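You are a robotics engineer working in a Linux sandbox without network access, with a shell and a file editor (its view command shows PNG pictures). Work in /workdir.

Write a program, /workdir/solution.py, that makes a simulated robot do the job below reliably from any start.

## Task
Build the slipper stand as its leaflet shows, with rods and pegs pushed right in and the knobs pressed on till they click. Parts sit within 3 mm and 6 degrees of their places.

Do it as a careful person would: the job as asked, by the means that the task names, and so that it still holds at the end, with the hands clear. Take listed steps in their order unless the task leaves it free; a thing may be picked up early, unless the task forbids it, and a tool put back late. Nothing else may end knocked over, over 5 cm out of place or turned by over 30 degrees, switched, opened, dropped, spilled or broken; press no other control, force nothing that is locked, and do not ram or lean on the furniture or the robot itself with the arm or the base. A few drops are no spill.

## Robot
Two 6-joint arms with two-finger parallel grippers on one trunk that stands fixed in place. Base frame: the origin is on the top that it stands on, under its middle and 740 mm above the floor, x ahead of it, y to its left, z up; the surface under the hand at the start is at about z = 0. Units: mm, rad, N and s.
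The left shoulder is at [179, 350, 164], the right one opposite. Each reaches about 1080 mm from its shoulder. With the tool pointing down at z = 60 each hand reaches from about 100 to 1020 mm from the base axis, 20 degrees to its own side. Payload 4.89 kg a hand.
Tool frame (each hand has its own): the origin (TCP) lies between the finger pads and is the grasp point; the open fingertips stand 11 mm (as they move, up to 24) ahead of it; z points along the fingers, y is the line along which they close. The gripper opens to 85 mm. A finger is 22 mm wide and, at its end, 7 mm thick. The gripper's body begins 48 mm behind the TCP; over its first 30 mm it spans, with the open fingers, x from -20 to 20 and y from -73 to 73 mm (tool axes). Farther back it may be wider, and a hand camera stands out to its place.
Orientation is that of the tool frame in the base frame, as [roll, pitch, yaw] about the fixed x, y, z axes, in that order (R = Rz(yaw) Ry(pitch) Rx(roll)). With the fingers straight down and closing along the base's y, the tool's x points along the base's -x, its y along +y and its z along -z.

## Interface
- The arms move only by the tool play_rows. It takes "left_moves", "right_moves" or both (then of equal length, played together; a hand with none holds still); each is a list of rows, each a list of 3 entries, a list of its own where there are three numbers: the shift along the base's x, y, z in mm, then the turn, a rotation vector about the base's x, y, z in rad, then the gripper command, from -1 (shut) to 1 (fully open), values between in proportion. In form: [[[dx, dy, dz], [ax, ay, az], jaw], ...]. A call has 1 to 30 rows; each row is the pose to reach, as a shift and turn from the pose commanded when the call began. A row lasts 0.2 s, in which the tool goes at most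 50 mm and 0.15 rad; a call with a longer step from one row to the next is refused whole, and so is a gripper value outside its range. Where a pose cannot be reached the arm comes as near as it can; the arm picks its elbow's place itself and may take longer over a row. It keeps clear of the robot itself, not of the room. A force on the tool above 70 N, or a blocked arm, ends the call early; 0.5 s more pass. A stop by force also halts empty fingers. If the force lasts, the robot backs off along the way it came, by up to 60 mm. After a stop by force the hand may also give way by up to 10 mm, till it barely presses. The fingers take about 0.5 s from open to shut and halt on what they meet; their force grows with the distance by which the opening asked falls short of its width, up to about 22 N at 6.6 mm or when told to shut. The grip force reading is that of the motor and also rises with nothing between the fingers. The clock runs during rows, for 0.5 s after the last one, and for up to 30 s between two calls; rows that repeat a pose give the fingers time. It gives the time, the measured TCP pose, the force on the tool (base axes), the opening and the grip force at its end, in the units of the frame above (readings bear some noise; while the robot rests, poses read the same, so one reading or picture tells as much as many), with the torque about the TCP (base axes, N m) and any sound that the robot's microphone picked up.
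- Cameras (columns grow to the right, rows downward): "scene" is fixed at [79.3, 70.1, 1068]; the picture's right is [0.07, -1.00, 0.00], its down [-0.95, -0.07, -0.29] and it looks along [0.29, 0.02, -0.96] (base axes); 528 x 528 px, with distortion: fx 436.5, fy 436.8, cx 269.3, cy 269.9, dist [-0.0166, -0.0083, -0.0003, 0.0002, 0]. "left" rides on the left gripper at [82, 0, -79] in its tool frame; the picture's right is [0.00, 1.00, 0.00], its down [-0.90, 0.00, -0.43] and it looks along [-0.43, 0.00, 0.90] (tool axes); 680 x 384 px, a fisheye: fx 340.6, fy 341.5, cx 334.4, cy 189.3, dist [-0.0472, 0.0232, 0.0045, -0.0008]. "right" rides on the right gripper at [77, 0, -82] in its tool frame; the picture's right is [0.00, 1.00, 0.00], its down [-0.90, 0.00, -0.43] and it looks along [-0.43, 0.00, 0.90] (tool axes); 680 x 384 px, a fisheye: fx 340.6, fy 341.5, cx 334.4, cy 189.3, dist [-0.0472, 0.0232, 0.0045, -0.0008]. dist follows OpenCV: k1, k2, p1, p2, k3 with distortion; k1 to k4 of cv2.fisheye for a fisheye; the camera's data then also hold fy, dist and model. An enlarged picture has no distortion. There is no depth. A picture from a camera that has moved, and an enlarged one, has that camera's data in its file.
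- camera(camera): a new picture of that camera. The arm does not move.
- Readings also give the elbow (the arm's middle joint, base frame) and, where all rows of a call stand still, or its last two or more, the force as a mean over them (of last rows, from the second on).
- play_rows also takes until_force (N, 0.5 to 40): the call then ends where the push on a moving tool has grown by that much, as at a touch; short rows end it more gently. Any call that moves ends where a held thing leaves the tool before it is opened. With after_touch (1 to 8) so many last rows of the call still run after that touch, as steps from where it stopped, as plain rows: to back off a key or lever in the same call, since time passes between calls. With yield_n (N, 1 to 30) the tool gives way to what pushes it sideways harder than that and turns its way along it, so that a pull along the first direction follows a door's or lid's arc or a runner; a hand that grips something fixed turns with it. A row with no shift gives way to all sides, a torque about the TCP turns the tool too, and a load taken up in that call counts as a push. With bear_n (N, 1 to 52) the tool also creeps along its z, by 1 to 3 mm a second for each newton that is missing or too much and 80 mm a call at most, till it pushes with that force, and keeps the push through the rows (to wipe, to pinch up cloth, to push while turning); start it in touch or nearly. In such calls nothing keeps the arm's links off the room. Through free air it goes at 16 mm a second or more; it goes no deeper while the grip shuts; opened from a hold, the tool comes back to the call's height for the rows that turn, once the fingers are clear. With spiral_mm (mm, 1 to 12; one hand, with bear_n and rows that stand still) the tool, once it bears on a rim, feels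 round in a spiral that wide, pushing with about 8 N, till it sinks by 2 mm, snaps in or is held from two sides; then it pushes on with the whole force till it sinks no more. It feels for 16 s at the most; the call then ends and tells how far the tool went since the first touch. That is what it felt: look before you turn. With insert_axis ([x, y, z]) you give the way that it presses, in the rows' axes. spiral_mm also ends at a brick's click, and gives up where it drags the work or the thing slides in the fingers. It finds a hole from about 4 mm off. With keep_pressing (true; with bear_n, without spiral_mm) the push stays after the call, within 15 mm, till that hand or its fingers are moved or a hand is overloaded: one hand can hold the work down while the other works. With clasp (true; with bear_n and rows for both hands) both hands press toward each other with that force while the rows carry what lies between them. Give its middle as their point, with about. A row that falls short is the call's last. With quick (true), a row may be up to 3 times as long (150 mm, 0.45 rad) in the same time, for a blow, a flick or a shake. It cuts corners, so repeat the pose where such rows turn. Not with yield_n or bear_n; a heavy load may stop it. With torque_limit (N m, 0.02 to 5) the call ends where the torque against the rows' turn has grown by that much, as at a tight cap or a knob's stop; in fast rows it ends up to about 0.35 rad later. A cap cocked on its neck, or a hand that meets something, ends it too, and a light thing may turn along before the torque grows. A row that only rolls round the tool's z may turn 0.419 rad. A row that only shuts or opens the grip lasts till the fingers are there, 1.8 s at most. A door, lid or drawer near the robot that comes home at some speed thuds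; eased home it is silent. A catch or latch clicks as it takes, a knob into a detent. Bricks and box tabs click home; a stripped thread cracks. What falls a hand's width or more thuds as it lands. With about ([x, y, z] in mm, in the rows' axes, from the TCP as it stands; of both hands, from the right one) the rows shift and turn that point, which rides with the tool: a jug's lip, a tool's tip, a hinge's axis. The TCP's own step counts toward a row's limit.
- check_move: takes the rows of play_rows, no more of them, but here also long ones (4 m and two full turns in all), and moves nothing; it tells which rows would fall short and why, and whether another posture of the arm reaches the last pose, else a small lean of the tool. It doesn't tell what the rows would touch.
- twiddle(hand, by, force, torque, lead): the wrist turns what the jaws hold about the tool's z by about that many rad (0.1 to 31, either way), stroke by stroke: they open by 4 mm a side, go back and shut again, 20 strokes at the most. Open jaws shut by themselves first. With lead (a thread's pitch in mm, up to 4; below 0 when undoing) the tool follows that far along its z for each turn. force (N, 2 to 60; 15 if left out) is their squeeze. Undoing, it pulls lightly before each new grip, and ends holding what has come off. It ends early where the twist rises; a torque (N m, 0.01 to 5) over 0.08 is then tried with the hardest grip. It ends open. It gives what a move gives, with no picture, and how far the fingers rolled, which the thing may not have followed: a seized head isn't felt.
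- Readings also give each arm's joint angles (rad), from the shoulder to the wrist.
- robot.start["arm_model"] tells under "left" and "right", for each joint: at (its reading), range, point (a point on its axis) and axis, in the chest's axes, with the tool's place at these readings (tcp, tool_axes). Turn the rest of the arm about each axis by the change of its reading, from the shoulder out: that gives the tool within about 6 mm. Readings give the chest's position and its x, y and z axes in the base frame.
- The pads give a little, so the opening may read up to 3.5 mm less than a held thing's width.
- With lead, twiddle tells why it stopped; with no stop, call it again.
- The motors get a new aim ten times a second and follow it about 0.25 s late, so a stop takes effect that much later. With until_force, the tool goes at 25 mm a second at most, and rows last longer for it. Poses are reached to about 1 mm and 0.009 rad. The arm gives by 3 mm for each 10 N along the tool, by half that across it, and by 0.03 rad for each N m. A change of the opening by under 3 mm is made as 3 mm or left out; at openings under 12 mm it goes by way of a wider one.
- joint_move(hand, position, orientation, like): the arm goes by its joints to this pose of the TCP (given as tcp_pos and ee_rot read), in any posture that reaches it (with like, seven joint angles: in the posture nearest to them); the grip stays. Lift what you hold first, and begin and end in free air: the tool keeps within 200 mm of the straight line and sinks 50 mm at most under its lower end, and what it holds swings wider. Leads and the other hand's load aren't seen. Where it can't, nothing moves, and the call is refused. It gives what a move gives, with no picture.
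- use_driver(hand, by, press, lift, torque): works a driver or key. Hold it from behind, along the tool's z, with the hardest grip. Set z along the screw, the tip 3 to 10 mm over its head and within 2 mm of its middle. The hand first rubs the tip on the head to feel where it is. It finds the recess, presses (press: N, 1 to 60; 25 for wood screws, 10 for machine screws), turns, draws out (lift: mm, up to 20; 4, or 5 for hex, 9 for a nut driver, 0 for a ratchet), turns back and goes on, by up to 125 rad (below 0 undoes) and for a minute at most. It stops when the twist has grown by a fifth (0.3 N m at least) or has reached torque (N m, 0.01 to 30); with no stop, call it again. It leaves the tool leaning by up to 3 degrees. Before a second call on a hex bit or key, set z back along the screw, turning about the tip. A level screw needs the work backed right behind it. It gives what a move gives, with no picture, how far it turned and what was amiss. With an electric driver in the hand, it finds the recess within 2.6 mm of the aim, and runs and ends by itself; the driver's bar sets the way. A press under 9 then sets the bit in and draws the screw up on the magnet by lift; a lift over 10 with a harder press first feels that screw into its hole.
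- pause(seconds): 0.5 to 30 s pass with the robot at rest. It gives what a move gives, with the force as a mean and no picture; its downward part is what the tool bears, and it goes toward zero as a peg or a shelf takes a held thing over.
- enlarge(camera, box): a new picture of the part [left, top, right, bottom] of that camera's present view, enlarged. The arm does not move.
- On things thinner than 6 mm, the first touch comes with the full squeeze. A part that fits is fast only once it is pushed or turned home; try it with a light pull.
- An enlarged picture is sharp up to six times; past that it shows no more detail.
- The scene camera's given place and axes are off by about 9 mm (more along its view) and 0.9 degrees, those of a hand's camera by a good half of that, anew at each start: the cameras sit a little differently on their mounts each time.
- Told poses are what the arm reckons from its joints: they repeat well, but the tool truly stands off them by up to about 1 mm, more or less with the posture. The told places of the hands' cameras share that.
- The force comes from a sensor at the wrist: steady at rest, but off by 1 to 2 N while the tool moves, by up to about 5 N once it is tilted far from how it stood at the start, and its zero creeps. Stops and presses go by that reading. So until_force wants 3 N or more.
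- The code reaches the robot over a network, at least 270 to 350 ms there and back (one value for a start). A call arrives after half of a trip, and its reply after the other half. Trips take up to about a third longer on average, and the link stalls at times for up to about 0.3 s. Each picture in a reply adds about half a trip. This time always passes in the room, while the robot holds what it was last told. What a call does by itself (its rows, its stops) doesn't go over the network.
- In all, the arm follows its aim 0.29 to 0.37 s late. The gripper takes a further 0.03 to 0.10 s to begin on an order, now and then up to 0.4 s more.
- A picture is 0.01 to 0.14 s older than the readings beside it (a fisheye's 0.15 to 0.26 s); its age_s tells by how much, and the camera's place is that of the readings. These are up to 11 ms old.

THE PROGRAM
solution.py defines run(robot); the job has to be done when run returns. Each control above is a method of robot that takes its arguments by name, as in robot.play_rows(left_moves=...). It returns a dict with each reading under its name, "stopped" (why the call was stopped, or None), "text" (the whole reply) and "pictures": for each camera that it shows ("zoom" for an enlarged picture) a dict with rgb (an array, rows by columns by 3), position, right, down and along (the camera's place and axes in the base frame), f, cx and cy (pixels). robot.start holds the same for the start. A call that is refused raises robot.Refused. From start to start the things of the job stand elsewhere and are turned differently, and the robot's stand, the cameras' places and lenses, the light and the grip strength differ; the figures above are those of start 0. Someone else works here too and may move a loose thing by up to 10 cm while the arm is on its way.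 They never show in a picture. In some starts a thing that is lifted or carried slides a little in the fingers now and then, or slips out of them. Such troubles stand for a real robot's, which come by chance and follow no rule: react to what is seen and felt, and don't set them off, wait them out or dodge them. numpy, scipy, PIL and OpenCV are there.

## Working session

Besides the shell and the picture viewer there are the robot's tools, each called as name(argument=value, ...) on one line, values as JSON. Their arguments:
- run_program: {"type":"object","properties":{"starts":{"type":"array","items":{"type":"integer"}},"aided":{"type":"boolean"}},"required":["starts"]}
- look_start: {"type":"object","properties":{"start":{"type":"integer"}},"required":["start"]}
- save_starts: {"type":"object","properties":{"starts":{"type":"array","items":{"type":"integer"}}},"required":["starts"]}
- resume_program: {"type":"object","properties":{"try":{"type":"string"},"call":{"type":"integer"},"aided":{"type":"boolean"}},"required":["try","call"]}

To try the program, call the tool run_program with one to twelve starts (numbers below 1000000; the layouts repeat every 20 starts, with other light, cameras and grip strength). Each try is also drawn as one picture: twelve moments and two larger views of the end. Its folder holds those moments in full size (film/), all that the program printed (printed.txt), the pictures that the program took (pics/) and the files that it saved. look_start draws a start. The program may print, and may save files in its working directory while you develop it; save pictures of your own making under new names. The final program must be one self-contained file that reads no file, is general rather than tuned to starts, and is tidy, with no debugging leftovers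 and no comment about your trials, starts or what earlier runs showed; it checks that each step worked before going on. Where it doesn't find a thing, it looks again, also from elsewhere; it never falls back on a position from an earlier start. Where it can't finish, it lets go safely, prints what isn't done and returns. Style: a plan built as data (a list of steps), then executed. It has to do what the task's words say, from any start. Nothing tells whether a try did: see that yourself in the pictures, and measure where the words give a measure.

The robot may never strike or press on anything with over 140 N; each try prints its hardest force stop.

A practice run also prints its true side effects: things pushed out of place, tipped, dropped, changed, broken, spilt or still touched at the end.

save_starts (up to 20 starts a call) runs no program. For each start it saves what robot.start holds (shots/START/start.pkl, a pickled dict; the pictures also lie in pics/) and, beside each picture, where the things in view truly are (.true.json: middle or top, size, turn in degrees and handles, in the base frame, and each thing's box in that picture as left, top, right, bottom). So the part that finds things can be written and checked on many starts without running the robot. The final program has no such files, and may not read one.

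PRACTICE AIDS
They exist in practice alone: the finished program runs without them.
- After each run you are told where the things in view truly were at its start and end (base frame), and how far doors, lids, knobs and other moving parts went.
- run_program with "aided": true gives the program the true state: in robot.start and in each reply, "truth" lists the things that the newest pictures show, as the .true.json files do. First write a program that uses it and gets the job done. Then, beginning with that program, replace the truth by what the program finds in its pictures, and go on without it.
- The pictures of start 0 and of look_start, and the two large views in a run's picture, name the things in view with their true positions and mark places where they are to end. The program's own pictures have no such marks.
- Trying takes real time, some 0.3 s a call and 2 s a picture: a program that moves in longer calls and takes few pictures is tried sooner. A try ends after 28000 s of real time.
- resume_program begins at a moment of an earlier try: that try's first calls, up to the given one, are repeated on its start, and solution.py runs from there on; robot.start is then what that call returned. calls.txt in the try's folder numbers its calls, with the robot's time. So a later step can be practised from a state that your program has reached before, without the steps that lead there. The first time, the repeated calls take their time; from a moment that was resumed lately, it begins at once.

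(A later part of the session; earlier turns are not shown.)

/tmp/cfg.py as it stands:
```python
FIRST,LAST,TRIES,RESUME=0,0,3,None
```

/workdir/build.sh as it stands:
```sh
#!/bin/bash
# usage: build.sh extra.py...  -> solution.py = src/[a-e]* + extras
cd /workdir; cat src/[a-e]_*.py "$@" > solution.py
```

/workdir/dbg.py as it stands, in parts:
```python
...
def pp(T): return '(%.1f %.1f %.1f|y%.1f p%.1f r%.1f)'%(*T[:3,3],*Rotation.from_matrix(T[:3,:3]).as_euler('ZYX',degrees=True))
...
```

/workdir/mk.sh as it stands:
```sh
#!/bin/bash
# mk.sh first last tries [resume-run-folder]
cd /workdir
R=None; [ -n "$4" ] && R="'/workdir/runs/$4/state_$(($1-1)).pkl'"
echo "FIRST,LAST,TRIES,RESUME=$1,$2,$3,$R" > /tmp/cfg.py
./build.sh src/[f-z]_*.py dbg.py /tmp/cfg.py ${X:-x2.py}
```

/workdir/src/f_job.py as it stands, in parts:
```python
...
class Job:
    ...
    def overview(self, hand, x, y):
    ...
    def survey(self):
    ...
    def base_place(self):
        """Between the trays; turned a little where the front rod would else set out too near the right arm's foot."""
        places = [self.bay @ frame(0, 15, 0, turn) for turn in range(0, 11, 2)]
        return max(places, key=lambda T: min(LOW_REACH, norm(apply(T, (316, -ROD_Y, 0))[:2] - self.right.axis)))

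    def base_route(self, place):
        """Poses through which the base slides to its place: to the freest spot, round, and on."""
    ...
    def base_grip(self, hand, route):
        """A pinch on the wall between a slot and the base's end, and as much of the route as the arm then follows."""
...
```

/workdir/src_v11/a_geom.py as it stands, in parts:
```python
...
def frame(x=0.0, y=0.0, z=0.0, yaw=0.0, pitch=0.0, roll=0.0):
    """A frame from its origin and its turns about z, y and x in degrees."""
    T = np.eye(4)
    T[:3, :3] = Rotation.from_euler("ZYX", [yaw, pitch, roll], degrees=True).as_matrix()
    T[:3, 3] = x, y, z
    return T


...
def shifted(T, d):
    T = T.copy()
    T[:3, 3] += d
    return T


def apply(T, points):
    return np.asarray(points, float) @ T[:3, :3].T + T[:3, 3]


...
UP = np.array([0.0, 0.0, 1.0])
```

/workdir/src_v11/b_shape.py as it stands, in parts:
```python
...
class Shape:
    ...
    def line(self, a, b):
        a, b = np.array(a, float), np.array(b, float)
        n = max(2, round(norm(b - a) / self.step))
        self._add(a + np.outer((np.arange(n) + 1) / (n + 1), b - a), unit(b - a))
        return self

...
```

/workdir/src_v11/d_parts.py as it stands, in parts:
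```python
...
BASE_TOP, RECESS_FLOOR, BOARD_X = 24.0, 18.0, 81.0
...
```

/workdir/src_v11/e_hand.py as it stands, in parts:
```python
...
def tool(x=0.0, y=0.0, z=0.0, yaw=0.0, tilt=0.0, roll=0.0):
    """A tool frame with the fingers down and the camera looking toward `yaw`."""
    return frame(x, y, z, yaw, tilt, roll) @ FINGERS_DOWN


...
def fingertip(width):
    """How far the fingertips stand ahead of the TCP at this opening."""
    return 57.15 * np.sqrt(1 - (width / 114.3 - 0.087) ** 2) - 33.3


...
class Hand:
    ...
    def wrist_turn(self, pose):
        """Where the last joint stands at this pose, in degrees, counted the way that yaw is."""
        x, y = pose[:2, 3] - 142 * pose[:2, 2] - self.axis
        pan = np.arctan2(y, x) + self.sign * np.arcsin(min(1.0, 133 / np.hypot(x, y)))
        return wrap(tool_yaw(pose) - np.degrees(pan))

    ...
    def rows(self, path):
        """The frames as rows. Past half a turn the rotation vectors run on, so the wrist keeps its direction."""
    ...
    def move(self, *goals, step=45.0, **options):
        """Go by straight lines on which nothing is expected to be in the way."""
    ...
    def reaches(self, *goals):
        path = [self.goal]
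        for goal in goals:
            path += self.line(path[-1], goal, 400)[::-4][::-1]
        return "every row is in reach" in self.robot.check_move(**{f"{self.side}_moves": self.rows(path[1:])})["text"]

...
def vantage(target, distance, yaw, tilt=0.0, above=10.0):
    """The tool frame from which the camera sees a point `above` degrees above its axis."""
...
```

run_program(starts=[341,361,342,343,345,346,347,354,355,356,357,359])

```text
start 341: the program ran to its end; ended at 1037 s after 597 calls; force stops 0; side effects: none; picture: runs/075_start341/film.png
truly, at the start (base frame, mm): slipper stand base middle [236.0, 58.0, 12.0], turned -25.0 degrees; heel plate middle [409.0, 282.0, 20.0], turned -87.0 degrees; cross rail middle [425.0, -204.0, 19.0], turned -72.0 degrees; slipper sign middle [487.0, -224.0, 22.0], turned -87.0 degrees; side board middle [393.0, 454.0, 86.0], turned -87.0 degrees; brass rod middle [310.0, -297.0, 22.0], turned 3.0 degrees; locking peg middle [285.0, 255.0, 22.0], turned -176.0 degrees; side board middle [397.0, 394.0, 86.0], turned -87.0 degrees; brass rod middle [355.0, -294.0, 22.0], turned 3.0 degrees; locking peg middle [495.0, -364.0, 22.0], turned -169.0 degrees; rod knob middle [276.0, 417.0, 22.0], turned 4.0 degrees; rod knob middle [280.0, 348.0, 22.0], turned 4.0 degrees; slipper stand leaflet middle [605.0, 39.0, 133.0], turned -87.0 degrees; rod tray middle [402.0, -289.0, 10.0], turned -87.0 degrees; blue plug middle [571.0, -697.0, 8.0], turned -90.0 degrees; board tray middle [365.0, 340.0, 11.0], turned -87.0 degrees
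truly, at the end (base frame, mm): slipper stand base middle [383.0, 26.0, 12.0], turned -89.0 degrees; heel plate middle [382.0, 26.0, 33.0], turned -88.0 degrees; cross rail middle [383.0, 26.0, 141.0], turned -89.0 degrees; slipper sign middle [384.0, 26.0, 155.0], turned -89.0 degrees; side board middle [381.0, 107.0, 88.0], turned -89.0 degrees; brass rod middle [330.0, 22.0, 115.0], turned 1.0 degrees; locking peg middle [382.0, 116.0, 152.0], turned 180.0 degrees; side board middle [385.0, -55.0, 88.0], turned -89.0 degrees; brass rod middle [437.0, 24.0, 115.0], turned 1.0 degrees; locking peg middle [385.0, -64.0, 152.0], turned -179.0 degrees; rod knob middle [328.0, 124.0, 115.0], turned -179.0 degrees; rod knob middle [435.0, 127.0, 115.0], turned -179.0 degrees; board tray middle [365.0, 340.0, 11.0], turned -87.0 degrees; rod tray middle [402.0, -289.0, 10.0], turned -87.0 degrees; slipper stand leaflet middle [605.0, 39.0, 133.0], turned -87.0 degrees
base, label to the front: the base is not where it was
The slipper stand is built.

start 361: the program ran to its end; ended at 1057 s after 580 calls; force stops 0; side effects: none; picture: runs/075_start361/film.png
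truly, at the start (base frame, mm): slipper stand base middle [236.0, 58.0, 12.0], turned -25.0 degrees; heel plate middle [409.0, 282.0, 20.0], turned -87.0 degrees; cross rail middle [424.0, -205.0, 19.0], turned -72.0 degrees; slipper sign middle [487.0, -224.0, 22.0], turned -87.0 degrees; side board middle [394.0, 454.0, 86.0], turned -87.0 degrees; brass rod middle [310.0, -297.0, 22.0], turned 3.0 degrees; locking peg middle [285.0, 255.0, 22.0], turned -176.0 degrees; side board middle [397.0, 394.0, 86.0], turned -87.0 degrees; brass rod middle [355.0, -294.0, 22.0], turned 3.0 degrees; locking peg middle [495.0, -364.0, 22.0], turned -169.0 degrees; rod knob middle [277.0, 417.0, 22.0], turned 4.0 degrees; rod knob middle [281.0, 347.0, 22.0], turned 4.0 degrees; slipper stand leaflet middle [605.0, 38.0, 133.0], turned -87.0 degrees; rod tray middle [402.0, -289.0, 10.0], turned -87.0 degrees; board tray middle [365.0, 340.0, 11.0], turned -87.0 degrees
truly, at the end (base frame, mm): slipper stand base middle [393.0, 23.0, 12.0], turned -87.0 degrees; heel plate middle [392.0, 23.0, 33.0], turned -87.0 degrees; cross rail middle [393.0, 22.0, 141.0], turned -87.0 degrees; slipper sign middle [393.0, 21.0, 155.0], turned -87.0 degrees; side board middle [389.0, 103.0, 88.0], turned -87.0 degrees; brass rod middle [339.0, 17.0, 115.0], turned 3.0 degrees; locking peg middle [388.0, 112.0, 152.0], turned -177.0 degrees; side board middle [397.0, -59.0, 88.0], turned -87.0 degrees; brass rod middle [448.0, 23.0, 115.0], turned 3.0 degrees; locking peg middle [398.0, -68.0, 152.0], turned -177.0 degrees; rod knob middle [335.0, 120.0, 115.0], turned -177.0 degrees; rod knob middle [442.0, 125.0, 115.0], turned -177.0 degrees; board tray middle [365.0, 340.0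, 11.0], turned -87.0 degrees; rod tray middle [402.0, -289.0, 10.0], turned -87.0 degrees; slipper stand leaflet middle [605.0, 38.0, 133.0], turned -87.0 degrees
sign: the right hand was stopped: stopped in row 4 (right hand): the held thing left the tool; the commanded pose is now the measured one
The slipper stand is built.

start 342: the program ran to its end; ended at 959 s after 565 calls; force stops 0; side effects: none; picture: runs/075_start342/film.png
truly, at the start (base frame, mm): slipper stand base middle [200.0, 41.0, 12.0], turned 100.0 degrees; heel plate middle [459.0, 282.0, 20.0], turned -97.0 degrees; cross rail middle [371.0, -282.0, 20.0], turned -97.0 degrees; slipper sign middle [448.0, -230.0, 22.0], turned -97.0 degrees; side board middle [473.0, 453.0, 86.0], turned -97.0 degrees; brass rod middle [261.0, -272.0, 22.0], turned -7.0 degrees; locking peg middle [332.0, 276.0, 22.0], turned 174.0 degrees; side board middle [466.0, 393.0, 86.0], turned -97.0 degrees; brass rod middle [306.0, -277.0, 22.0], turned -7.0 degrees; locking peg middle [432.0, -370.0, 22.0], turned -178.0 degrees; rod knob middle [352.0, 438.0, 22.0], turned -6.0 degrees; rod knob middle [344.0, 368.0, 22.0], turned -6.0 degrees; slipper stand leaflet middle [610.0, 8.0, 133.0], turned -97.0 degrees; rod tray middle [353.0, -280.0, 10.0], turned -97.0 degrees; board tray middle [426.0, 346.0, 11.0], turned -97.0 degrees
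truly, at the end (base frame, mm): slipper stand base middle [399.0, 34.0, 12.0], turned -95.0 degrees; heel plate middle [399.0, 34.0, 33.0], turned -95.0 degrees; cross rail middle [398.0, 33.0, 141.0], turned -95.0 degrees; slipper sign middle [398.0, 34.0, 155.0], turned -95.0 degrees; side board middle [405.0, 115.0, 88.0], turned -95.0 degrees; brass rod middle [452.0, 27.0, 115.0], turned 176.0 degrees; locking peg middle [405.0, 123.0, 152.0], turned 175.0 degrees; side board middle [392.0, -47.0, 88.0], turned -95.0 degrees; brass rod middle [345.0, 36.0, 115.0], turned -4.0 degrees; locking peg middle [391.0, -56.0, 152.0], turned 175.0 degrees; rod knob middle [353.0, 138.0, 115.0], turned -4.0 degrees; rod knob middle [460.0, 129.0, 115.0], turned -4.0 degrees; board tray middle [426.0, 346.0, 11.0], turned -97.0 degrees; rod tray middle [354.0, -280.0, 10.0], turned -96.0 degrees
The slipper stand is built.

start 343: the program ran to its end; ended at 1025 s after 609 calls; force stops 0; side effects: none; picture: runs/075_start343/film.png
truly, at the start (base frame, mm): slipper stand base middle [260.0, 59.0, 12.0], turned -166.0 degrees; heel plate middle [379.0, 336.0, 20.0], turned -88.0 degrees; cross rail middle [374.0, -235.0, 20.0], turned -88.0 degrees; slipper sign middle [443.0, -173.0, 22.0], turned -88.0 degrees; side board middle [369.0, 507.0, 86.0], turned -88.0 degrees; brass rod middle [264.0, -241.0, 22.0], turned 2.0 degrees; locking peg middle [255.0, 312.0, 22.0], turned -178.0 degrees; side board middle [371.0, 447.0, 86.0], turned -88.0 degrees; brass rod middle [309.0, -239.0, 22.0], turned 2.0 degrees; locking peg middle [447.0, -313.0, 22.0], turned -170.0 degrees; rod knob middle [251.0, 475.0, 22.0], turned 2.0 degrees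; rod knob middle [253.0, 404.0, 22.0], turned 2.0 degrees; slipper stand leaflet middle [569.0, 86.0, 133.0], turned -88.0 degrees; rod tray middle [356.0, -235.0, 10.0], turned -88.0 degrees; board tray middle [337.0, 394.0, 11.0], turned -88.0 degrees
truly, at the end (base frame, mm): slipper stand base middle [357.0, 75.0, 12.0], turned -91.0 degrees; heel plate middle [357.0, 75.0, 33.0], turned -91.0 degrees; cross rail middle [356.0, 74.0, 141.0], turned -91.0 degrees; slipper sign middle [356.0, 74.0, 155.0], turned -91.0 degrees; side board middle [358.0, 156.0, 88.0], turned -91.0 degrees; brass rod middle [303.0, 73.0, 115.0], turned -1.0 degrees; locking peg middle [357.0, 164.0, 152.0], turned -1.0 degrees; side board middle [355.0, -6.0, 88.0], turned -91.0 degrees; brass rod middle [410.0, 72.0, 115.0], turned -1.0 degrees; locking peg middle [354.0, -16.0, 152.0], turned 179.0 degrees; rod knob middle [304.0, 176.0, 115.0], turned 179.0 degrees; rod knob middle [411.0, 175.0, 115.0], turned 179.0 degrees; board tray middle [337.0, 395.0, 11.0], turned -88.0 degrees; rod tray middle [356.0, -235.0, 10.0], turned -88.0 degrees; slipper stand leaflet middle [569.0, 86.0, 133.0], turned -88.0 degrees
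base, label to the front: the base does not slide
The slipper stand is built.

start 345: the program ran to its end; ended at 913 s after 562 calls; force stops 0; side effects: none; picture: runs/075_start345/film.png
truly, at the start (base frame, mm): slipper stand base middle [220.0, 78.0, 12.0], turned -74.0 degrees; heel plate middle [381.0, 322.0, 20.0], turned -93.0 degrees; cross rail middle [340.0, -333.0, 19.0], turned -92.0 degrees; slipper sign middle [398.0, -190.0, 22.0], turned -93.0 degrees; side board middle [387.0, 494.0, 86.0], turned -94.0 degrees; brass rod middle [214.0, -241.0, 22.0], turned -3.0 degrees; locking peg middle [255.0, 310.0, 22.0], turned 177.0 degrees; side board middle [383.0, 435.0, 86.0], turned -93.0 degrees; brass rod middle [259.0, -243.0, 22.0], turned -3.0 degrees; locking peg middle [390.0, -329.0, 22.0], turned -175.0 degrees; rod knob middle [266.0, 472.0, 22.0], turned -3.0 degrees; rod knob middle [262.0, 403.0, 22.0], turned -3.0 degrees; slipper stand leaflet middle [547.0, 57.0, 133.0], turned -93.0 degrees; rod tray middle [307.0, -244.0, 10.0], turned -93.0 degrees; board tray middle [345.0, 385.0, 11.0], turned -94.0 degrees
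truly, at the end (base frame, mm): slipper stand base middle [333.0, 70.0, 12.0], turned -93.0 degrees; heel plate middle [333.0, 70.0, 33.0], turned -93.0 degrees; cross rail middle [333.0, 69.0, 141.0], turned -93.0 degrees; slipper sign middle [333.0, 70.0, 155.0], turned -94.0 degrees; side board middle [338.0, 151.0, 88.0], turned -93.0 degrees; brass rod middle [386.0, 64.0, 115.0], turned 177.0 degrees; locking peg middle [337.0, 159.0, 152.0], turned -3.0 degrees; side board middle [328.0, -11.0, 88.0], turned -93.0 degrees; brass rod middle [278.0, 70.0, 115.0], turned 177.0 degrees; locking peg middle [328.0, -21.0, 152.0], turned 177.0 degrees; rod knob middle [284.0, 173.0, 115.0], turned 177.0 degrees; rod knob middle [392.0, 167.0, 115.0], turned 177.0 degrees; board tray middle [345.0, 386.0, 11.0], turned -94.0 degrees; rod tray middle [307.0, -244.0, 10.0], turned -93.0 degrees; slipper stand leaflet middle [547.0, 57.0, 133.0], turned -93.0 degrees
The slipper stand is built.

start 346: the program ran to its end; ended at 928 s after 567 calls; force stops 0; side effects: none; picture: runs/075_start346/film.png
truly, at the start (base frame, mm): slipper stand base middle [220.0, 102.0, 12.0], turned 12.0 degrees; heel plate middle [402.0, 344.0, 20.0], turned -92.0 degrees; cross rail middle [355.0, -225.0, 20.0], turned -92.0 degrees; slipper sign middle [427.0, -168.0, 22.0], turned -92.0 degrees; side board middle [404.0, 516.0, 86.0], turned -93.0 degrees; brass rod middle [244.0, -222.0, 22.0], turned -2.0 degrees; locking peg middle [276.0, 329.0, 22.0], turned 178.0 degrees; side board middle [401.0, 456.0, 86.0], turned -92.0 degrees; brass rod middle [289.0, -224.0, 22.0], turned -2.0 degrees; locking peg middle [421.0, -307.0, 22.0],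 turned -174.0 degrees; rod knob middle [284.0, 492.0, 22.0], turned -2.0 degrees; rod knob middle [281.0, 422.0, 22.0], turned -2.0 degrees; slipper stand leaflet middle [572.0, 81.0, 133.0], turned -92.0 degrees; rod tray middle [337.0, -224.0, 10.0], turned -92.0 degrees; board tray middle [364.0, 406.0, 11.0], turned -93.0 degrees
truly, at the end (base frame, mm): slipper stand base middle [359.0, 89.0, 12.0], turned -93.0 degrees; heel plate middle [359.0, 90.0, 33.0], turned -93.0 degrees; cross rail middle [358.0, 89.0, 141.0], turned -93.0 degrees; slipper sign middle [359.0, 89.0, 155.0], turned -93.0 degrees; side board middle [363.0, 170.0, 88.0], turned -93.0 degrees; brass rod middle [413.0, 84.0, 115.0], turned -3.0 degrees; locking peg middle [363.0, 179.0, 152.0], turned -3.0 degrees; side board middle [355.0, 8.0, 88.0], turned -93.0 degrees; brass rod middle [306.0, 90.0, 115.0], turned -3.0 degrees; locking peg middle [355.0, -1.0, 152.0], turned -3.0 degrees; rod knob middle [311.0, 192.0, 115.0], turned 177.0 degrees; rod knob middle [419.0, 187.0, 115.0], turned 177.0 degrees; board tray middle [364.0, 406.0, 11.0], turned -93.0 degrees; rod tray middle [337.0, -224.0, 10.0], turned -92.0 degrees; slipper stand leaflet middle [572.0, 81.0, 133.0], turned -92.0 degrees
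The slipper stand is built.

start 347: the program ran to its end; ended at 936 s after 574 calls; force stops 0; side effects: none; picture: runs/075_start347/film.png
truly, at the start (base frame, mm): slipper stand base middle [276.0, 97.0, 12.0], turned 156.0 degrees; heel plate middle [378.0, 348.0, 20.0], turned -89.0 degrees; cross rail middle [366.0, -223.0, 20.0], turned -89.0 degrees; slipper sign middle [435.0, -162.0, 22.0], turned -89.0 degrees; side board middle [370.0, 519.0, 86.0], turned -89.0 degrees; brass rod middle [256.0, -227.0, 22.0], turned 1.0 degrees; locking peg middle [253.0, 325.0, 22.0], turned -178.0 degrees; side board middle [371.0, 459.0, 86.0], turned -89.0 degrees; brass rod middle [301.0, -226.0, 22.0], turned 1.0 degrees; locking peg middle [438.0, -301.0, 22.0], turned -171.0 degrees; rod knob middle [251.0, 488.0, 22.0], turned 1.0 degrees; rod knob middle [253.0, 418.0, 22.0], turned 1.0 degrees; slipper stand leaflet middle [564.0, 96.0, 133.0], turned -89.0 degrees; rod tray middle [348.0, -223.0, 10.0], turned -89.0 degrees; board tray middle [337.0, 407.0, 11.0], turned -89.0 degrees
truly, at the end (base frame, mm): slipper stand base middle [348.0, 93.0, 12.0], turned -90.0 degrees; heel plate middle [348.0, 94.0, 33.0], turned -89.0 degrees; cross rail middle [348.0, 94.0, 141.0], turned -89.0 degrees; slipper sign middle [348.0, 94.0, 155.0], turned -90.0 degrees; side board middle [348.0, 174.0, 88.0], turned -89.0 degrees; brass rod middle [295.0, 90.0, 115.0], turned 1.0 degrees; locking peg middle [347.0, 184.0, 152.0], turned 1.0 degrees; side board middle [349.0, 12.0, 88.0], turned -89.0 degrees; brass rod middle [403.0, 91.0, 115.0], turned 1.0 degrees; locking peg middle [349.0, 3.0, 152.0], turned -179.0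 degrees; rod knob middle [293.0, 192.0, 115.0], turned -179.0 degrees; rod knob middle [401.0, 194.0, 115.0], turned -179.0 degrees; board tray middle [337.0, 407.0, 11.0], turned -89.0 degrees; rod tray middle [348.0, -223.0, 10.0], turned -89.0 degrees; slipper stand leaflet middle [564.0, 96.0, 133.0], turned -89.0 degrees
The slipper stand is built.

start 354: the program ran to its end; ended at 931 s after 617 calls; force stops 0; side effects: none; picture: runs/075_start354/film.png
truly, at the start (base frame, mm): slipper stand base middle [186.0, -14.0, 12.0], turned -102.0 degrees; heel plate middle [313.0, 254.0, 20.0], turned -90.0 degrees; cross rail middle [319.0, -295.0, 19.0], turned 90.0 degrees; slipper sign middle [361.0, -256.0, 22.0], turned -90.0 degrees; side board middle [307.0, 427.0, 86.0], turned -90.0 degrees; brass rod middle [180.0, -318.0, 22.0], turned 0.0 degrees; locking peg middle [188.0, 234.0, 22.0], turned -179.0 degrees; side board middle [307.0, 366.0, 86.0], turned -90.0 degrees; brass rod middle [225.0, -318.0, 22.0], turned 0.0 degrees; locking peg middle [361.0, -396.0, 22.0], turned -172.0 degrees; rod knob middle [188.0, 397.0, 22.0], turned 0.0 degrees; rod knob middle [188.0, 327.0, 22.0], turned 0.0 degrees; slipper stand leaflet middle [495.0, 0.0, 133.0], turned -90.0 degrees; rod tray middle [273.0, -316.0, 10.0], turned -90.0 degrees; blue plug middle [471.0, -697.0, 8.0], turned -90.0 degrees
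truly, at the end (base frame, mm): slipper stand base middle [280.0, 3.0, 12.0], turned -80.0 degrees; heel plate middle [279.0, 3.0, 33.0], turned -80.0 degrees; cross rail middle [281.0, 3.0, 141.0], turned 99.0 degrees; slipper sign middle [281.0, 3.0, 155.0], turned -81.0 degrees; side board middle [267.0, 83.0, 88.0], turned -80.0 degrees; brass rod middle [334.0, 9.0, 115.0], turned 10.0 degrees; locking peg middle [266.0, 91.0, 152.0], turned 9.0 degrees; side board middle [294.0, -77.0, 88.0], turned -80.0 degrees; brass rod middle [228.0, -8.0, 115.0], turned -170.0 degrees; locking peg middle [296.0, -86.0, 152.0], turned -170.0 degrees; rod knob middle [211.0, 93.0, 115.0], turned -170.0 degrees; rod knob middle [317.0, 110.0, 115.0], turned -170.0 degrees; board tray middle [272.0, 315.0, 11.0], turned -90.0 degrees; rod tray middle [273.0, -316.0, 10.0], turned -90.0 degrees; slipper stand leaflet middle [495.0, 0.0, 133.0], turned -90.0 degrees
The slipper stand is built.

start 355: the program ran to its end; ended at 925 s after 561 calls; force stops 0; side effects: none; picture: runs/075_start355/film.png
truly, at the start (base frame, mm): slipper stand base middle [257.0, 113.0, 12.0], turned -99.0 degrees; heel plate middle [392.0, 375.0, 20.0], turned -92.0 degrees; cross rail middle [353.0, -195.0, 20.0], turned -92.0 degrees; slipper sign middle [425.0, -137.0, 22.0], turned -92.0 degrees; side board middle [392.0, 547.0, 86.0], turned -92.0 degrees; brass rod middle [243.0, -194.0, 22.0], turned -2.0 degrees; locking peg middle [266.0, 358.0, 22.0], turned 179.0 degrees; side board middle [390.0, 487.0, 86.0], turned -92.0 degrees; brass rod middle [288.0, -195.0, 22.0], turned -2.0 degrees; locking peg middle [421.0, -277.0, 22.0], turned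 -173.0 degrees; rod knob middle [272.0, 521.0, 22.0], turned -1.0 degrees; rod knob middle [270.0, 451.0, 22.0], turned -1.0 degrees; slipper stand leaflet middle [566.0, 114.0, 133.0], turned -92.0 degrees; rod tray middle [335.0, -194.0, 10.0], turned -92.0 degrees; board tray middle [353.0, 436.0, 11.0], turned -92.0 degrees
truly, at the end (base frame, mm): slipper stand base middle [358.0, 122.0, 12.0], turned -91.0 degrees; heel plate middle [358.0, 122.0, 33.0], turned -91.0 degrees; cross rail middle [357.0, 121.0, 141.0], turned -92.0 degrees; slipper sign middle [357.0, 121.0, 155.0], turned -92.0 degrees; side board middle [360.0, 202.0, 88.0], turned -91.0 degrees; brass rod middle [412.0, 117.0, 115.0], turned -2.0 degrees; locking peg middle [361.0, 211.0, 152.0], turned -2.0 degrees; side board middle [356.0, 41.0, 88.0], turned -91.0 degrees; brass rod middle [304.0, 119.0, 115.0], turned -2.0 degrees; locking peg middle [355.0, 31.0, 152.0], turned -2.0 degrees; rod knob middle [307.0, 222.0, 115.0], turned 178.0 degrees; rod knob middle [415.0, 220.0, 115.0], turned 178.0 degrees; board tray middle [354.0, 436.0, 11.0], turned -92.0 degrees; rod tray middle [335.0, -194.0, 10.0], turned -92.0 degrees; slipper stand leaflet middle [567.0, 114.0, 133.0], turned -92.0 degrees
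The slipper stand is built.

start 356: the program ran to its end; ended at 170 s after 80 calls; force stops 0; side effects: none; picture: runs/075_start356/film.png
truly, at the start (base frame, mm): slipper stand base middle [221.0, 122.0, 12.0], turned 84.0 degrees; heel plate middle [361.0, 371.0, 20.0], turned -88.0 degrees; cross rail middle [363.0, -199.0, 20.0], turned -88.0 degrees; slipper sign middle [431.0, -136.0, 22.0], turned -88.0 degrees; side board middle [349.0, 543.0, 86.0], turned -88.0 degrees; brass rod middle [253.0, -206.0, 22.0], turned 2.0 degrees; locking peg middle [237.0, 346.0, 22.0], turned -177.0 degrees; side board middle [352.0, 483.0, 86.0], turned -88.0 degrees; brass rod middle [298.0, -204.0, 22.0], turned 2.0 degrees; locking peg middle [436.0, -276.0, 22.0], turned -169.0 degrees; rod knob middle [231.0, 509.0, 22.0], turned 3.0 degrees; rod knob middle [234.0, 439.0, 22.0], turned 3.0 degrees; board tray middle [319.0, 430.0, 11.0], turned -88.0 degrees; rod tray middle [345.0, -200.0, 10.0], turned -88.0 degrees; slipper stand leaflet middle [554.0, 124.0, 133.0], turned -88.0 degrees
truly, at the end (base frame, mm): slipper stand base middle [150.0, 152.0, 12.0], turned 83.0 degrees; heel plate middle [361.0, 371.0, 20.0], turned -88.0 degrees; cross rail middle [363.0, -199.0, 20.0], turned -88.0 degrees; slipper sign middle [431.0, -136.0, 22.0], turned -88.0 degrees; side board middle [349.0, 543.0, 86.0], turned -88.0 degrees; brass rod middle [253.0, -206.0, 22.0], turned 2.0 degrees; locking peg middle [237.0, 346.0, 22.0], turned -177.0 degrees; side board middle [352.0, 483.0, 86.0], turned -88.0 degrees; brass rod middle [298.0, -204.0, 22.0], turned 2.0 degrees; locking peg middle [436.0, -276.0, 22.0], turned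 -169.0 degrees; rod knob middle [231.0, 509.0, 22.0], turned 3.0 degrees; rod knob middle [234.0, 439.0, 22.0], turned 3.0 degrees; board tray middle [319.0, 430.0, 11.0], turned -88.0 degrees; rod tray middle [345.0, -200.0, 10.0], turned -88.0 degrees; slipper stand leaflet middle [554.0, 124.0, 133.0], turned -88.0 degrees
base, label to the front: the base is not where it was
base, label to the front: the right hand was stopped: out of reach
base, label to the front: it found no way there; nothing moved
base, label to the front: the right hand was stopped: out of reach
base, label to the front: the right hand was stopped: out of reach
base, label to the front: it found no way there; nothing moved
base, label to the front: the right hand was stopped: out of reach
base, label to the front: the right hand was stopped: out of reach
Not done: base, label to the front; heel plate; right side board; left side board; back rod; front rod; back knob; front knob; side boards upright; cross rail; right peg; left peg; pegs right in; sign; last check

start 357: the program ran to its end; ended at 978 s after 555 calls; force stops 0; side effects: none; picture: runs/075_start357/film.png
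truly, at the start (base frame, mm): slipper stand base middle [272.0, -2.0, 12.0], turned 12.0 degrees; heel plate middle [409.0, 257.0, 20.0], turned -86.0 degrees; cross rail middle [427.0, -313.0, 20.0], turned -86.0 degrees; slipper sign middle [493.0, -248.0, 22.0], turned -86.0 degrees; side board middle [391.0, 428.0, 86.0], turned -86.0 degrees; brass rod middle [317.0, -323.0, 22.0], turned 4.0 degrees; locking peg middle [285.0, 228.0, 22.0], turned -175.0 degrees; side board middle [396.0, 369.0, 86.0], turned -86.0 degrees; brass rod middle [362.0, -320.0, 22.0], turned 4.0 degrees; locking peg middle [503.0, -388.0, 22.0], turned -168.0 degrees; rod knob middle [275.0, 391.0, 22.0], turned 4.0 degrees; rod knob middle [280.0, 321.0, 22.0], turned 4.0 degrees; slipper stand leaflet middle [608.0, 16.0, 133.0], turned -86.0 degrees; board tray middle [364.0, 314.0, 11.0], turned -86.0 degrees; rod tray middle [409.0, -314.0, 10.0], turned -86.0 degrees
truly, at the end (base frame, mm): slipper stand base middle [394.0, 0.0, 12.0], turned -85.0 degrees; heel plate middle [393.0, -1.0, 33.0], turned -85.0 degrees; cross rail middle [395.0, 0.0, 141.0], turned -85.0 degrees; slipper sign middle [395.0, 1.0, 155.0], turned -85.0 degrees; side board middle [387.0, 80.0, 88.0], turned -85.0 degrees; brass rod middle [341.0, -8.0, 115.0], turned 6.0 degrees; locking peg middle [386.0, 90.0, 152.0], turned -173.0 degrees; side board middle [402.0, -81.0, 88.0], turned -84.0 degrees; brass rod middle [448.0, 2.0, 115.0], turned 5.0 degrees; locking peg middle [403.0, -90.0, 152.0], turned -175.0 degrees; rod knob middle [331.0, 94.0, 115.0], turned 6.0 degrees; rod knob middle [438.0, 105.0, 115.0], turned -175.0 degrees; board tray middle [364.0, 314.0, 11.0], turned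 -86.0 degrees; rod tray middle [409.0, -314.0, 10.0], turned -86.0 degrees
The slipper stand is built.

start 359: the program ran to its end; ended at 982 s after 576 calls; force stops 0; side effects: none; picture: runs/075_start359/film.png
truly, at the start (base frame, mm): slipper stand base middle [278.0, 151.0, 12.0], turned 149.0 degrees; heel plate middle [370.0, 377.0, 20.0], turned -91.0 degrees; cross rail middle [334.0, -192.0, 20.0], turned -91.0 degrees; slipper sign middle [405.0, -134.0, 22.0], turned -91.0 degrees; side board middle [369.0, 549.0, 86.0], turned -91.0 degrees; brass rod middle [223.0, -192.0, 22.0], turned -1.0 degrees; locking peg middle [244.0, 360.0, 22.0], turned 179.0 degrees; side board middle [367.0, 489.0, 86.0], turned -91.0 degrees; brass rod middle [268.0, -193.0, 22.0], turned -1.0 degrees; locking peg middle [402.0, -274.0, 22.0], turned -173.0 degrees; rod knob middle [249.0, 523.0, 22.0], turned -1.0 degrees; rod knob middle [247.0, 453.0, 22.0], turned -1.0 degrees; slipper stand leaflet middle [545.0, 118.0, 133.0], turned -91.0 degrees; board tray middle [331.0, 438.0, 11.0], turned -91.0 degrees; rod tray middle [316.0, -192.0, 10.0], turned -91.0 degrees
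truly, at the end (base frame, mm): slipper stand base middle [331.0, 124.0, 12.0], turned -88.0 degrees; heel plate middle [332.0, 125.0, 33.0], turned -88.0 degrees; cross rail middle [331.0, 125.0, 141.0], turned -88.0 degrees; slipper sign middle [332.0, 125.0, 155.0], turned -89.0 degrees; side board middle [329.0, 205.0, 88.0], turned -88.0 degrees; brass rod middle [385.0, 123.0, 115.0], turned -178.0 degrees; locking peg middle [329.0, 215.0, 152.0], turned 1.0 degrees; side board middle [334.0, 43.0, 88.0], turned -88.0 degrees; brass rod middle [278.0, 120.0, 115.0], turned 2.0 degrees; locking peg middle [334.0, 34.0, 152.0], turned 2.0 degrees; rod knob middle [274.0, 222.0, 115.0], turned -178.0 degrees; rod knob middle [381.0, 226.0, 115.0], turned -178.0 degrees; board tray middle [331.0, 438.0, 11.0], turned -91.0 degrees; rod tray middle [316.0, -192.0, 10.0], turned -91.0 degrees; slipper stand leaflet middle [545.0, 118.0, 133.0], turned -91.0 degrees
The slipper stand is built.
```

```bash
cd /workdir; cat runs/075_start356/calls.txt | awk '{d=$2-p; p=$2; printf "%s %.1f %s;", $1, d, substr($4,1,2)}'; echo; python - <<'EOF'
import json,glob,numpy as np
for f in sorted(glob.glob('runs/075_start356/pics/*zoom.json')):
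    j=json.load(open(f)); print(f[-13:-10],np.round(j['position']),np.round(j['along'],2))
EOF
```

```text
1 2.9 pl;2 2.1 pl;3 1.8 pl;4 0.3 en;5 4.6 pl;6 1.8 pl;7 0.4 en;8 4.5 pl;9 3.4 pl;10 0.3 en;11 5.2 pl;12 0.3 en;13 2.6 pl;14 0.4 en;15 3.8 pl;16 0.5 en;17 3.9 pl;18 0.4 en;19 2.6 pl;20 0.3 en;21 4.5 pl;22 0.4 en;23 0.8 ch;24 0.4 ch;25 5.0 pl;26 1.9 pl;27 0.4 en;28 1.7 pl;29 0.4 en;30 1.6 pa;31 1.4 pa;32 1.8 pl;33 3.0 pl;34 5.6 pl;35 1.5 pl;36 5.0 pl;37 1.9 pl;38 3.5 pl;39 0.3 en;40 5.1 pl;41 0.4 en;42 2.5 pl;43 1.3 pa;44 1.4 pa;45 4.5 pl;46 0.4 en;47 5.2 pl;48 0.3 en;49 2.6 pl;50 1.3 pa;51 1.3 pa;52 1.2 jo;53 4.1 pl;54 3.4 pl;55 0.4 en;56 5.2 pl;57 0.3 en;58 2.5 pl;59 1.4 pa;60 1.3 pa;61 4.7 pl;62 0.3 en;63 5.2 pl;64 0.4 en;65 2.6 pl;66 1.3 pa;67 1.4 pa;68 1.1 jo;69 4.3 pl;70 3.3 pl;71 0.3 en;72 5.1 pl;73 0.5 en;74 2.4 pl;75 1.3 pa;76 1.4 pa;77 1.2 jo;78 4.2 pl;
005 [365. 371. 520.] [ 0.2  -0.   -0.98]
009 [ 364. -260.  520.] [ 0.2  -0.   -0.98]
013 [285. 114. 520.] [ 0.2  -0.   -0.98]
016 [297. 201. 314.] [ 0.03 -0.43 -0.9 ]
018 [157. 201. 314.] [ 0.03 -0.43 -0.9 ]
021 [144. 122. 314.] [ 0.42 -0.   -0.91]
023 [157.  42. 313.] [ 0.04  0.43 -0.9 ]
026 [296.  42. 314.] [ 0.04  0.43 -0.9 ]
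028 [ 56. 138. 275.] [ 0.64 -0.07 -0.76]
035 [287.  17. 254.] [-0.43  0.04 -0.9 ]
037 [288.  17. 138.] [-0.43  0.04 -0.9 ]
052 [285. 114. 520.] [ 0.19 -0.   -0.98]
055 [226. 230. 314.] [ 0.03 -0.43 -0.9 ]
062 [286. 113. 520.] [ 0.19 -0.   -0.98]
065 [225. 229. 313.] [ 0.04 -0.43 -0.9 ]
074 [286. 113. 520.] [ 0.2   0.   -0.98]
076 [225. 230. 313.] [ 0.04 -0.43 -0.9 ]
084 [287. 113. 520.] [ 0.19  0.   -0.98]
086 [225. 228. 314.] [ 0.04 -0.42 -0.91]
095 [285. 113. 520.] [ 0.2   0.   -0.98]
098 [226. 229. 314.] [ 0.03 -0.43 -0.9 ]
```

View /workdir/runs/075_start356/film.png

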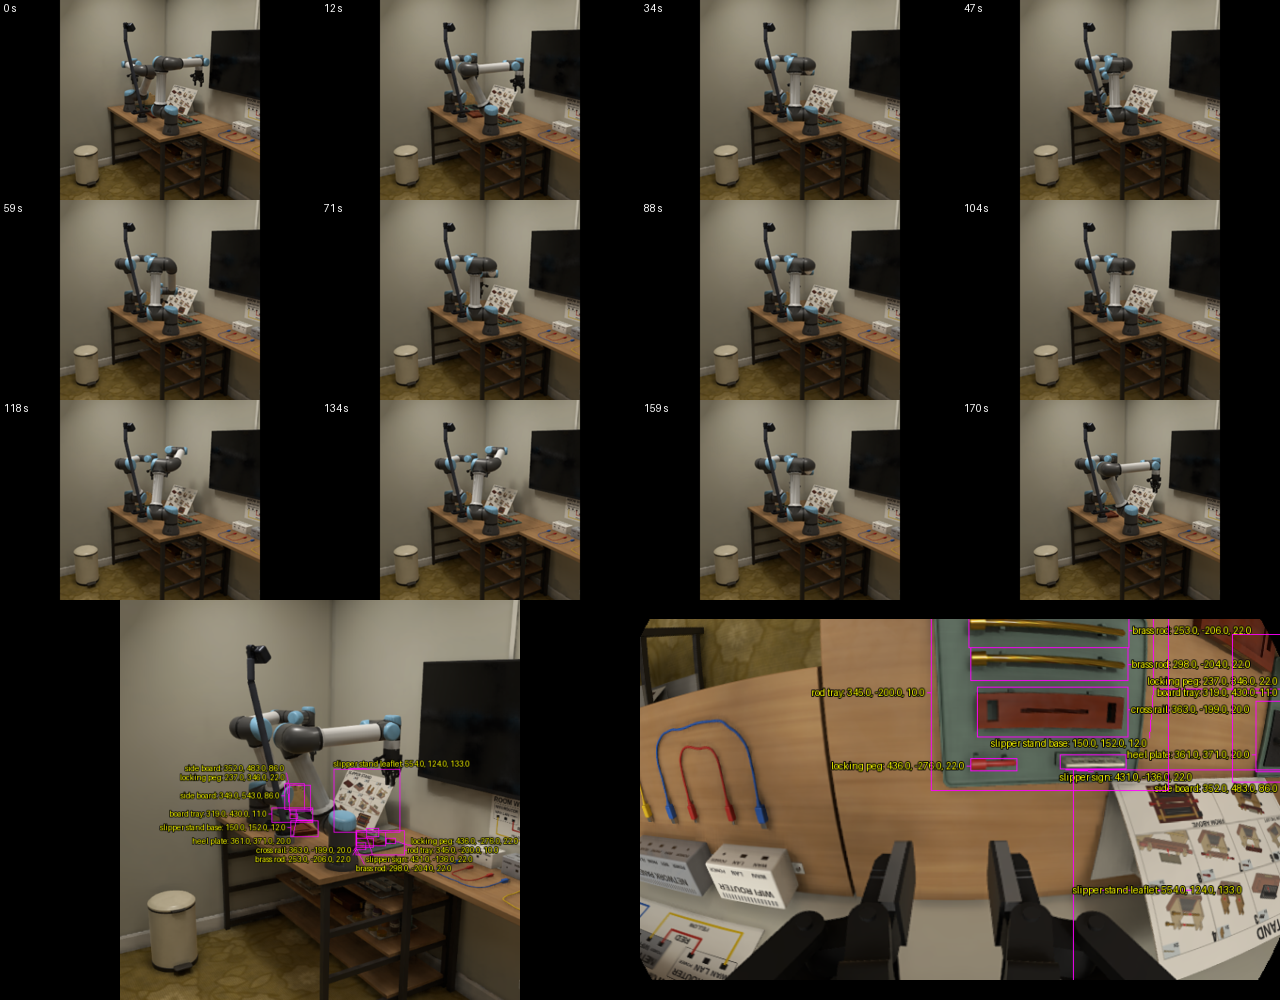

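```bash
cd /workdir && cat > x15.py <<'EOF'
def run(robot):
    job=Job(robot); job.survey(); h=job.right
    job.overview(h,280,60)
    h.move(vantage((300,60,24),300,0))
    def lean(target,dist,yaw,tilt=0):
        for l in (0,10,20,30,40):
            if h.reaches(frame(*target,pitch=l)@vantage((0,0,0),dist,yaw,tilt)): return str(l//10)
        return 'X'
    path=h.line(h.goal,vantage((90,152,24),300,-85),400)
    print(robot.check_move(right_moves=h.rows(path))['text'])
    for x in (90,120,150,190):
        for y in (-110,-40,40,120,180,240):
            cal=''.join(lean((x+dx,y+dy,24),300,yaw) for yaw,dx,dy in ((-85,80,0),(-85,-60,0),(0,0,0),(85,-60,0),(85,80,0)))
            lab=''.join(lean(apply(frame(x,y,0,a),(0,-20,24)),290,a+90,-15) for a in (-175,-135,-90,-45,-5))
            g=''
            for a in (-175,-135,-90,-45,-5,45,90,135):
                job.stand=frame(x,y,0,a)
                try:
                    r=job.base_route(job.base_place()); grip,rr=job.base_grip(h,r)
                    hi=h.reaches(shifted(job.stand@grip,130*UP),job.stand@grip)
                    g+=' %d/%d%s'%(len(rr),len(r),'' if hi else '!')
                except Trouble: g+=' X'
            print('RES',x,y,cal,lab,g)
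    print(' '*2600)
EOF
X=x15.py ./mk.sh 0 0 3
```

```text
(no output)
```

run_program(starts=[16])

```text
start 16: the program ran to its end; ended at 574 s after 1458 calls; force stops 0; side effects: none; picture: runs/076_start16/film.png
truly, at the start (base frame, mm): slipper stand base middle [221.0, 122.0, 12.0], turned 84.0 degrees; heel plate middle [361.0, 371.0, 20.0], turned -88.0 degrees; cross rail middle [363.0, -199.0, 20.0], turned -88.0 degrees; slipper sign middle [431.0, -136.0, 22.0], turned -88.0 degrees; side board middle [349.0, 543.0, 86.0], turned -88.0 degrees; brass rod middle [253.0, -206.0, 22.0], turned 2.0 degrees; locking peg middle [237.0, 346.0, 22.0], turned -177.0 degrees; side board middle [352.0, 483.0, 86.0], turned -88.0 degrees; brass rod middle [298.0, -204.0, 22.0], turned 2.0 degrees; locking peg middle [436.0, -276.0, 22.0], turned -169.0 degrees; rod knob middle [231.0, 509.0, 22.0], turned 3.0 degrees; rod knob middle [234.0, 439.0, 22.0], turned 3.0 degrees; board tray middle [319.0, 430.0, 11.0], turned -88.0 degrees; slipper stand leaflet middle [554.0, 124.0, 133.0], turned -88.0 degrees; rod tray middle [345.0, -200.0, 10.0], turned -88.0 degrees
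truly, at the end (base frame, mm): slipper stand base middle [221.0, 122.0, 12.0], turned 84.0 degrees; heel plate middle [361.0, 371.0, 20.0], turned -88.0 degrees; cross rail middle [363.0, -199.0, 20.0], turned -88.0 degrees; slipper sign middle [431.0, -136.0, 22.0], turned -88.0 degrees; side board middle [349.0, 543.0, 86.0], turned -88.0 degrees; brass rod middle [253.0, -206.0, 22.0], turned 2.0 degrees; locking peg middle [237.0, 346.0, 22.0], turned -177.0 degrees; side board middle [352.0, 483.0, 86.0], turned -88.0 degrees; brass rod middle [298.0, -204.0, 22.0], turned 2.0 degrees; locking peg middle [436.0, -276.0, 22.0], turned -169.0 degrees; rod knob middle [231.0, 509.0, 22.0], turned 3.0 degrees; rod knob middle [234.0, 439.0, 22.0], turned 3.0 degrees; slipper stand leaflet middle [554.0, 124.0, 133.0], turned -88.0 degrees; board tray middle [319.0, 430.0, 11.0], turned -88.0 degrees; rod tray middle [345.0, -200.0, 10.0], turned -88.0 degrees
```

```bash
cd /workdir && grep -vE '^(pivot|basegrip|settle| *$)' runs/076_start16/printed.txt | cut -c1-400
```

```text
right hand would fall short: row 10, 11 (row 10: the arm would meet the other arm; short by 17.0 mm and 0.105 rad; no clear posture reaches the last pose from here; it does with the tool turned by [0.175, 0.192, 0.0] rad about the base axes)
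RES 90 -110 00000 01000  8/8 6/6 3/3 6/6 8/8 10/10 12/12 10/10
RES 90 -40 00000 00100  8/8 6/6 3/3 6/6 8/8 10/10 12/12 10/10
RES 90 40 00000 12100  8/8 6/6 3/3 6/6 8/8 10/10 12/12 10/10
RES 90 120 02010 33210  8/8 X 3/3 6/6 8/8 X 12/12 10/10
RES 90 180 02320 XXX10  X X 3/3 6/6 8/8 X 12/12 10/10
RES 90 240 2X4X2 XXXX0  X X X X X X X X
RES 120 -110 00000 00000  8/8 6/6 3/3 6/6 8/8 10/10 12/12 10/10
RES 120 -40 00000 00100  8/8 6/6 3/3 6/6 8/8 10/10 12/12 10/10
RES 120 40 00000 11000  8/8 6/6 3/3 6/6 8/8 10/10 12/12 10/10
RES 120 120 01010 23200  8/8 X 3/3 6/6 8/8 X 12/12 10/10
RES 120 180 02210 X4400  8/8 6/6 3/3 6/6 8/8 10/10 12/12 10/10
RES 120 240 1X3X1 XXX40  X X X X X X X X
RES 150 -110 00000 00000  8/8 6/6 3/3 6/6 8/8 10/10 12/12 10/10
RES 150 -40 00000 00000  8/8 6/6 3/3 6/6 8/8 10/10 12/12 10/10
RES 150 40 00000 01000  8/8 6/6 3/3! 6/6 8/8 10/10 12/12! 10/10
RES 150 120 01000 12100  8/8 6/6 3/3 6/6 8/8 10/10 12/12 10/10
RES 150 180 01110 33300  8/8 6/6 3/3 6/6 8/8 10/10 12/12 10/10
RES 150 240 04240 XX430  X X 3/3! 6/6 X X 12/12! 10/10
RES 190 -110 00000 00000  8/8 6/6 3/3 6/6 8/8 10/10 12/12 10/10
RES 190 -40 00000 00000  8/8 6/6 3/3 6/6 8/8 10/10 12/12 10/10
RES 190 40 00000 00000  8/8 6/6 3/3 6/6 8/8 10/10 12/12 10/10
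RES 190 120 00000 02100  8/8 6/6 3/3 6/6 8/8 10/10 12/12 10/10
RES 190 180 00000 22200  8/8 6/6 3/3 6/6 8/8 10/10 12/12 10/10
RES 190 240 03130 X3320  8/8 X 3/3 6/6 8/8 X 12/12 10/10
```

```bash
cd /workdir && grep -h '^cal ' runs/0[2-7]*/printed.txt | awk '{print $NF}' | sort -n | awk '{a[NR]=$1} END{print NR,a[1],a[int(NR/2)],a[int(NR*.95)],a[NR-2],a[NR-1],a[NR]}'; cat > x15.py <<'EOF'
def run(robot):
    job=Job(robot); job.survey(); h=job.right
    job.overview(h,280,60)
    h.move(vantage((300,60,24),300,0))
    for x,y,a in ((120,120,-135),(90,180,-175),(190,240,-135),(150,240,-175),(150,40,-90)):
        job.stand=frame(x,y,0,a)
        r=job.base_route(job.base_place())
        for end, yaw in itertools.product((1, -1), (90, -90)):
            grip = tool(end * 96.3, 0, BASE_TOP - 5 + fingertip(17.5), yaw)
            path=[h.goal]
            for g in (shifted(job.stand@grip,130*UP),shifted(job.stand@grip,60*UP),job.stand@grip,r[0]@grip):
                path += h.line(path[-1], g, 400)[::-4][::-1]
            t=robot.check_move(right_moves=h.rows(path[1:]))['text']
            print('RES',x,y,a,end,yaw,pp(job.stand@grip)[:14],'turn %.0f'%h.wrist_turn(job.stand@grip),len(path)-1,t[:130])
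    print(' '*2600)
EOF
X=x15.py ./mk.sh 0 0 3
```

```text
265 0.10107746887552874 0.13963388572306704 0.18313339268285223 0.23110701065060613 0.23502116720661861 0.2594932311133126
```

run_program(starts=[16])

```text
start 16: the program ran to its end; ended at 32 s after 31 calls; force stops 0; side effects: none; picture: runs/077_start16/film.png
truly, at the start (base frame, mm): slipper stand base middle [221.0, 122.0, 12.0], turned 84.0 degrees; heel plate middle [361.0, 371.0, 20.0], turned -88.0 degrees; cross rail middle [363.0, -199.0, 20.0], turned -88.0 degrees; slipper sign middle [431.0, -136.0, 22.0], turned -88.0 degrees; side board middle [349.0, 543.0, 86.0], turned -88.0 degrees; brass rod middle [253.0, -206.0, 22.0], turned 2.0 degrees; locking peg middle [237.0, 346.0, 22.0], turned -177.0 degrees; side board middle [352.0, 483.0, 86.0], turned -88.0 degrees; brass rod middle [298.0, -204.0, 22.0], turned 2.0 degrees; locking peg middle [436.0, -276.0, 22.0], turned -169.0 degrees; rod knob middle [231.0, 509.0, 22.0], turned 3.0 degrees; rod knob middle [234.0, 439.0, 22.0], turned 3.0 degrees; board tray middle [319.0, 430.0, 11.0], turned -88.0 degrees; slipper stand leaflet middle [554.0, 124.0, 133.0], turned -88.0 degrees; rod tray middle [345.0, -200.0, 10.0], turned -88.0 degrees
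truly, at the end (base frame, mm): slipper stand base middle [221.0, 122.0, 12.0], turned 84.0 degrees; heel plate middle [361.0, 371.0, 20.0], turned -88.0 degrees; cross rail middle [363.0, -199.0, 20.0], turned -88.0 degrees; slipper sign middle [431.0, -136.0, 22.0], turned -88.0 degrees; side board middle [349.0, 543.0, 86.0], turned -88.0 degrees; brass rod middle [253.0, -206.0, 22.0], turned 2.0 degrees; locking peg middle [237.0, 346.0, 22.0], turned -177.0 degrees; side board middle [352.0, 483.0, 86.0], turned -88.0 degrees; brass rod middle [298.0, -204.0, 22.0], turned 2.0 degrees; locking peg middle [436.0, -276.0, 22.0], turned -169.0 degrees; rod knob middle [231.0, 509.0, 22.0], turned 3.0 degrees; rod knob middle [234.0, 439.0, 22.0], turned 3.0 degrees; slipper stand leaflet middle [554.0, 124.0, 133.0], turned -88.0 degrees; board tray middle [319.0, 430.0, 11.0], turned -88.0 degrees; rod tray middle [345.0, -200.0, 10.0], turned -88.0 degrees
```

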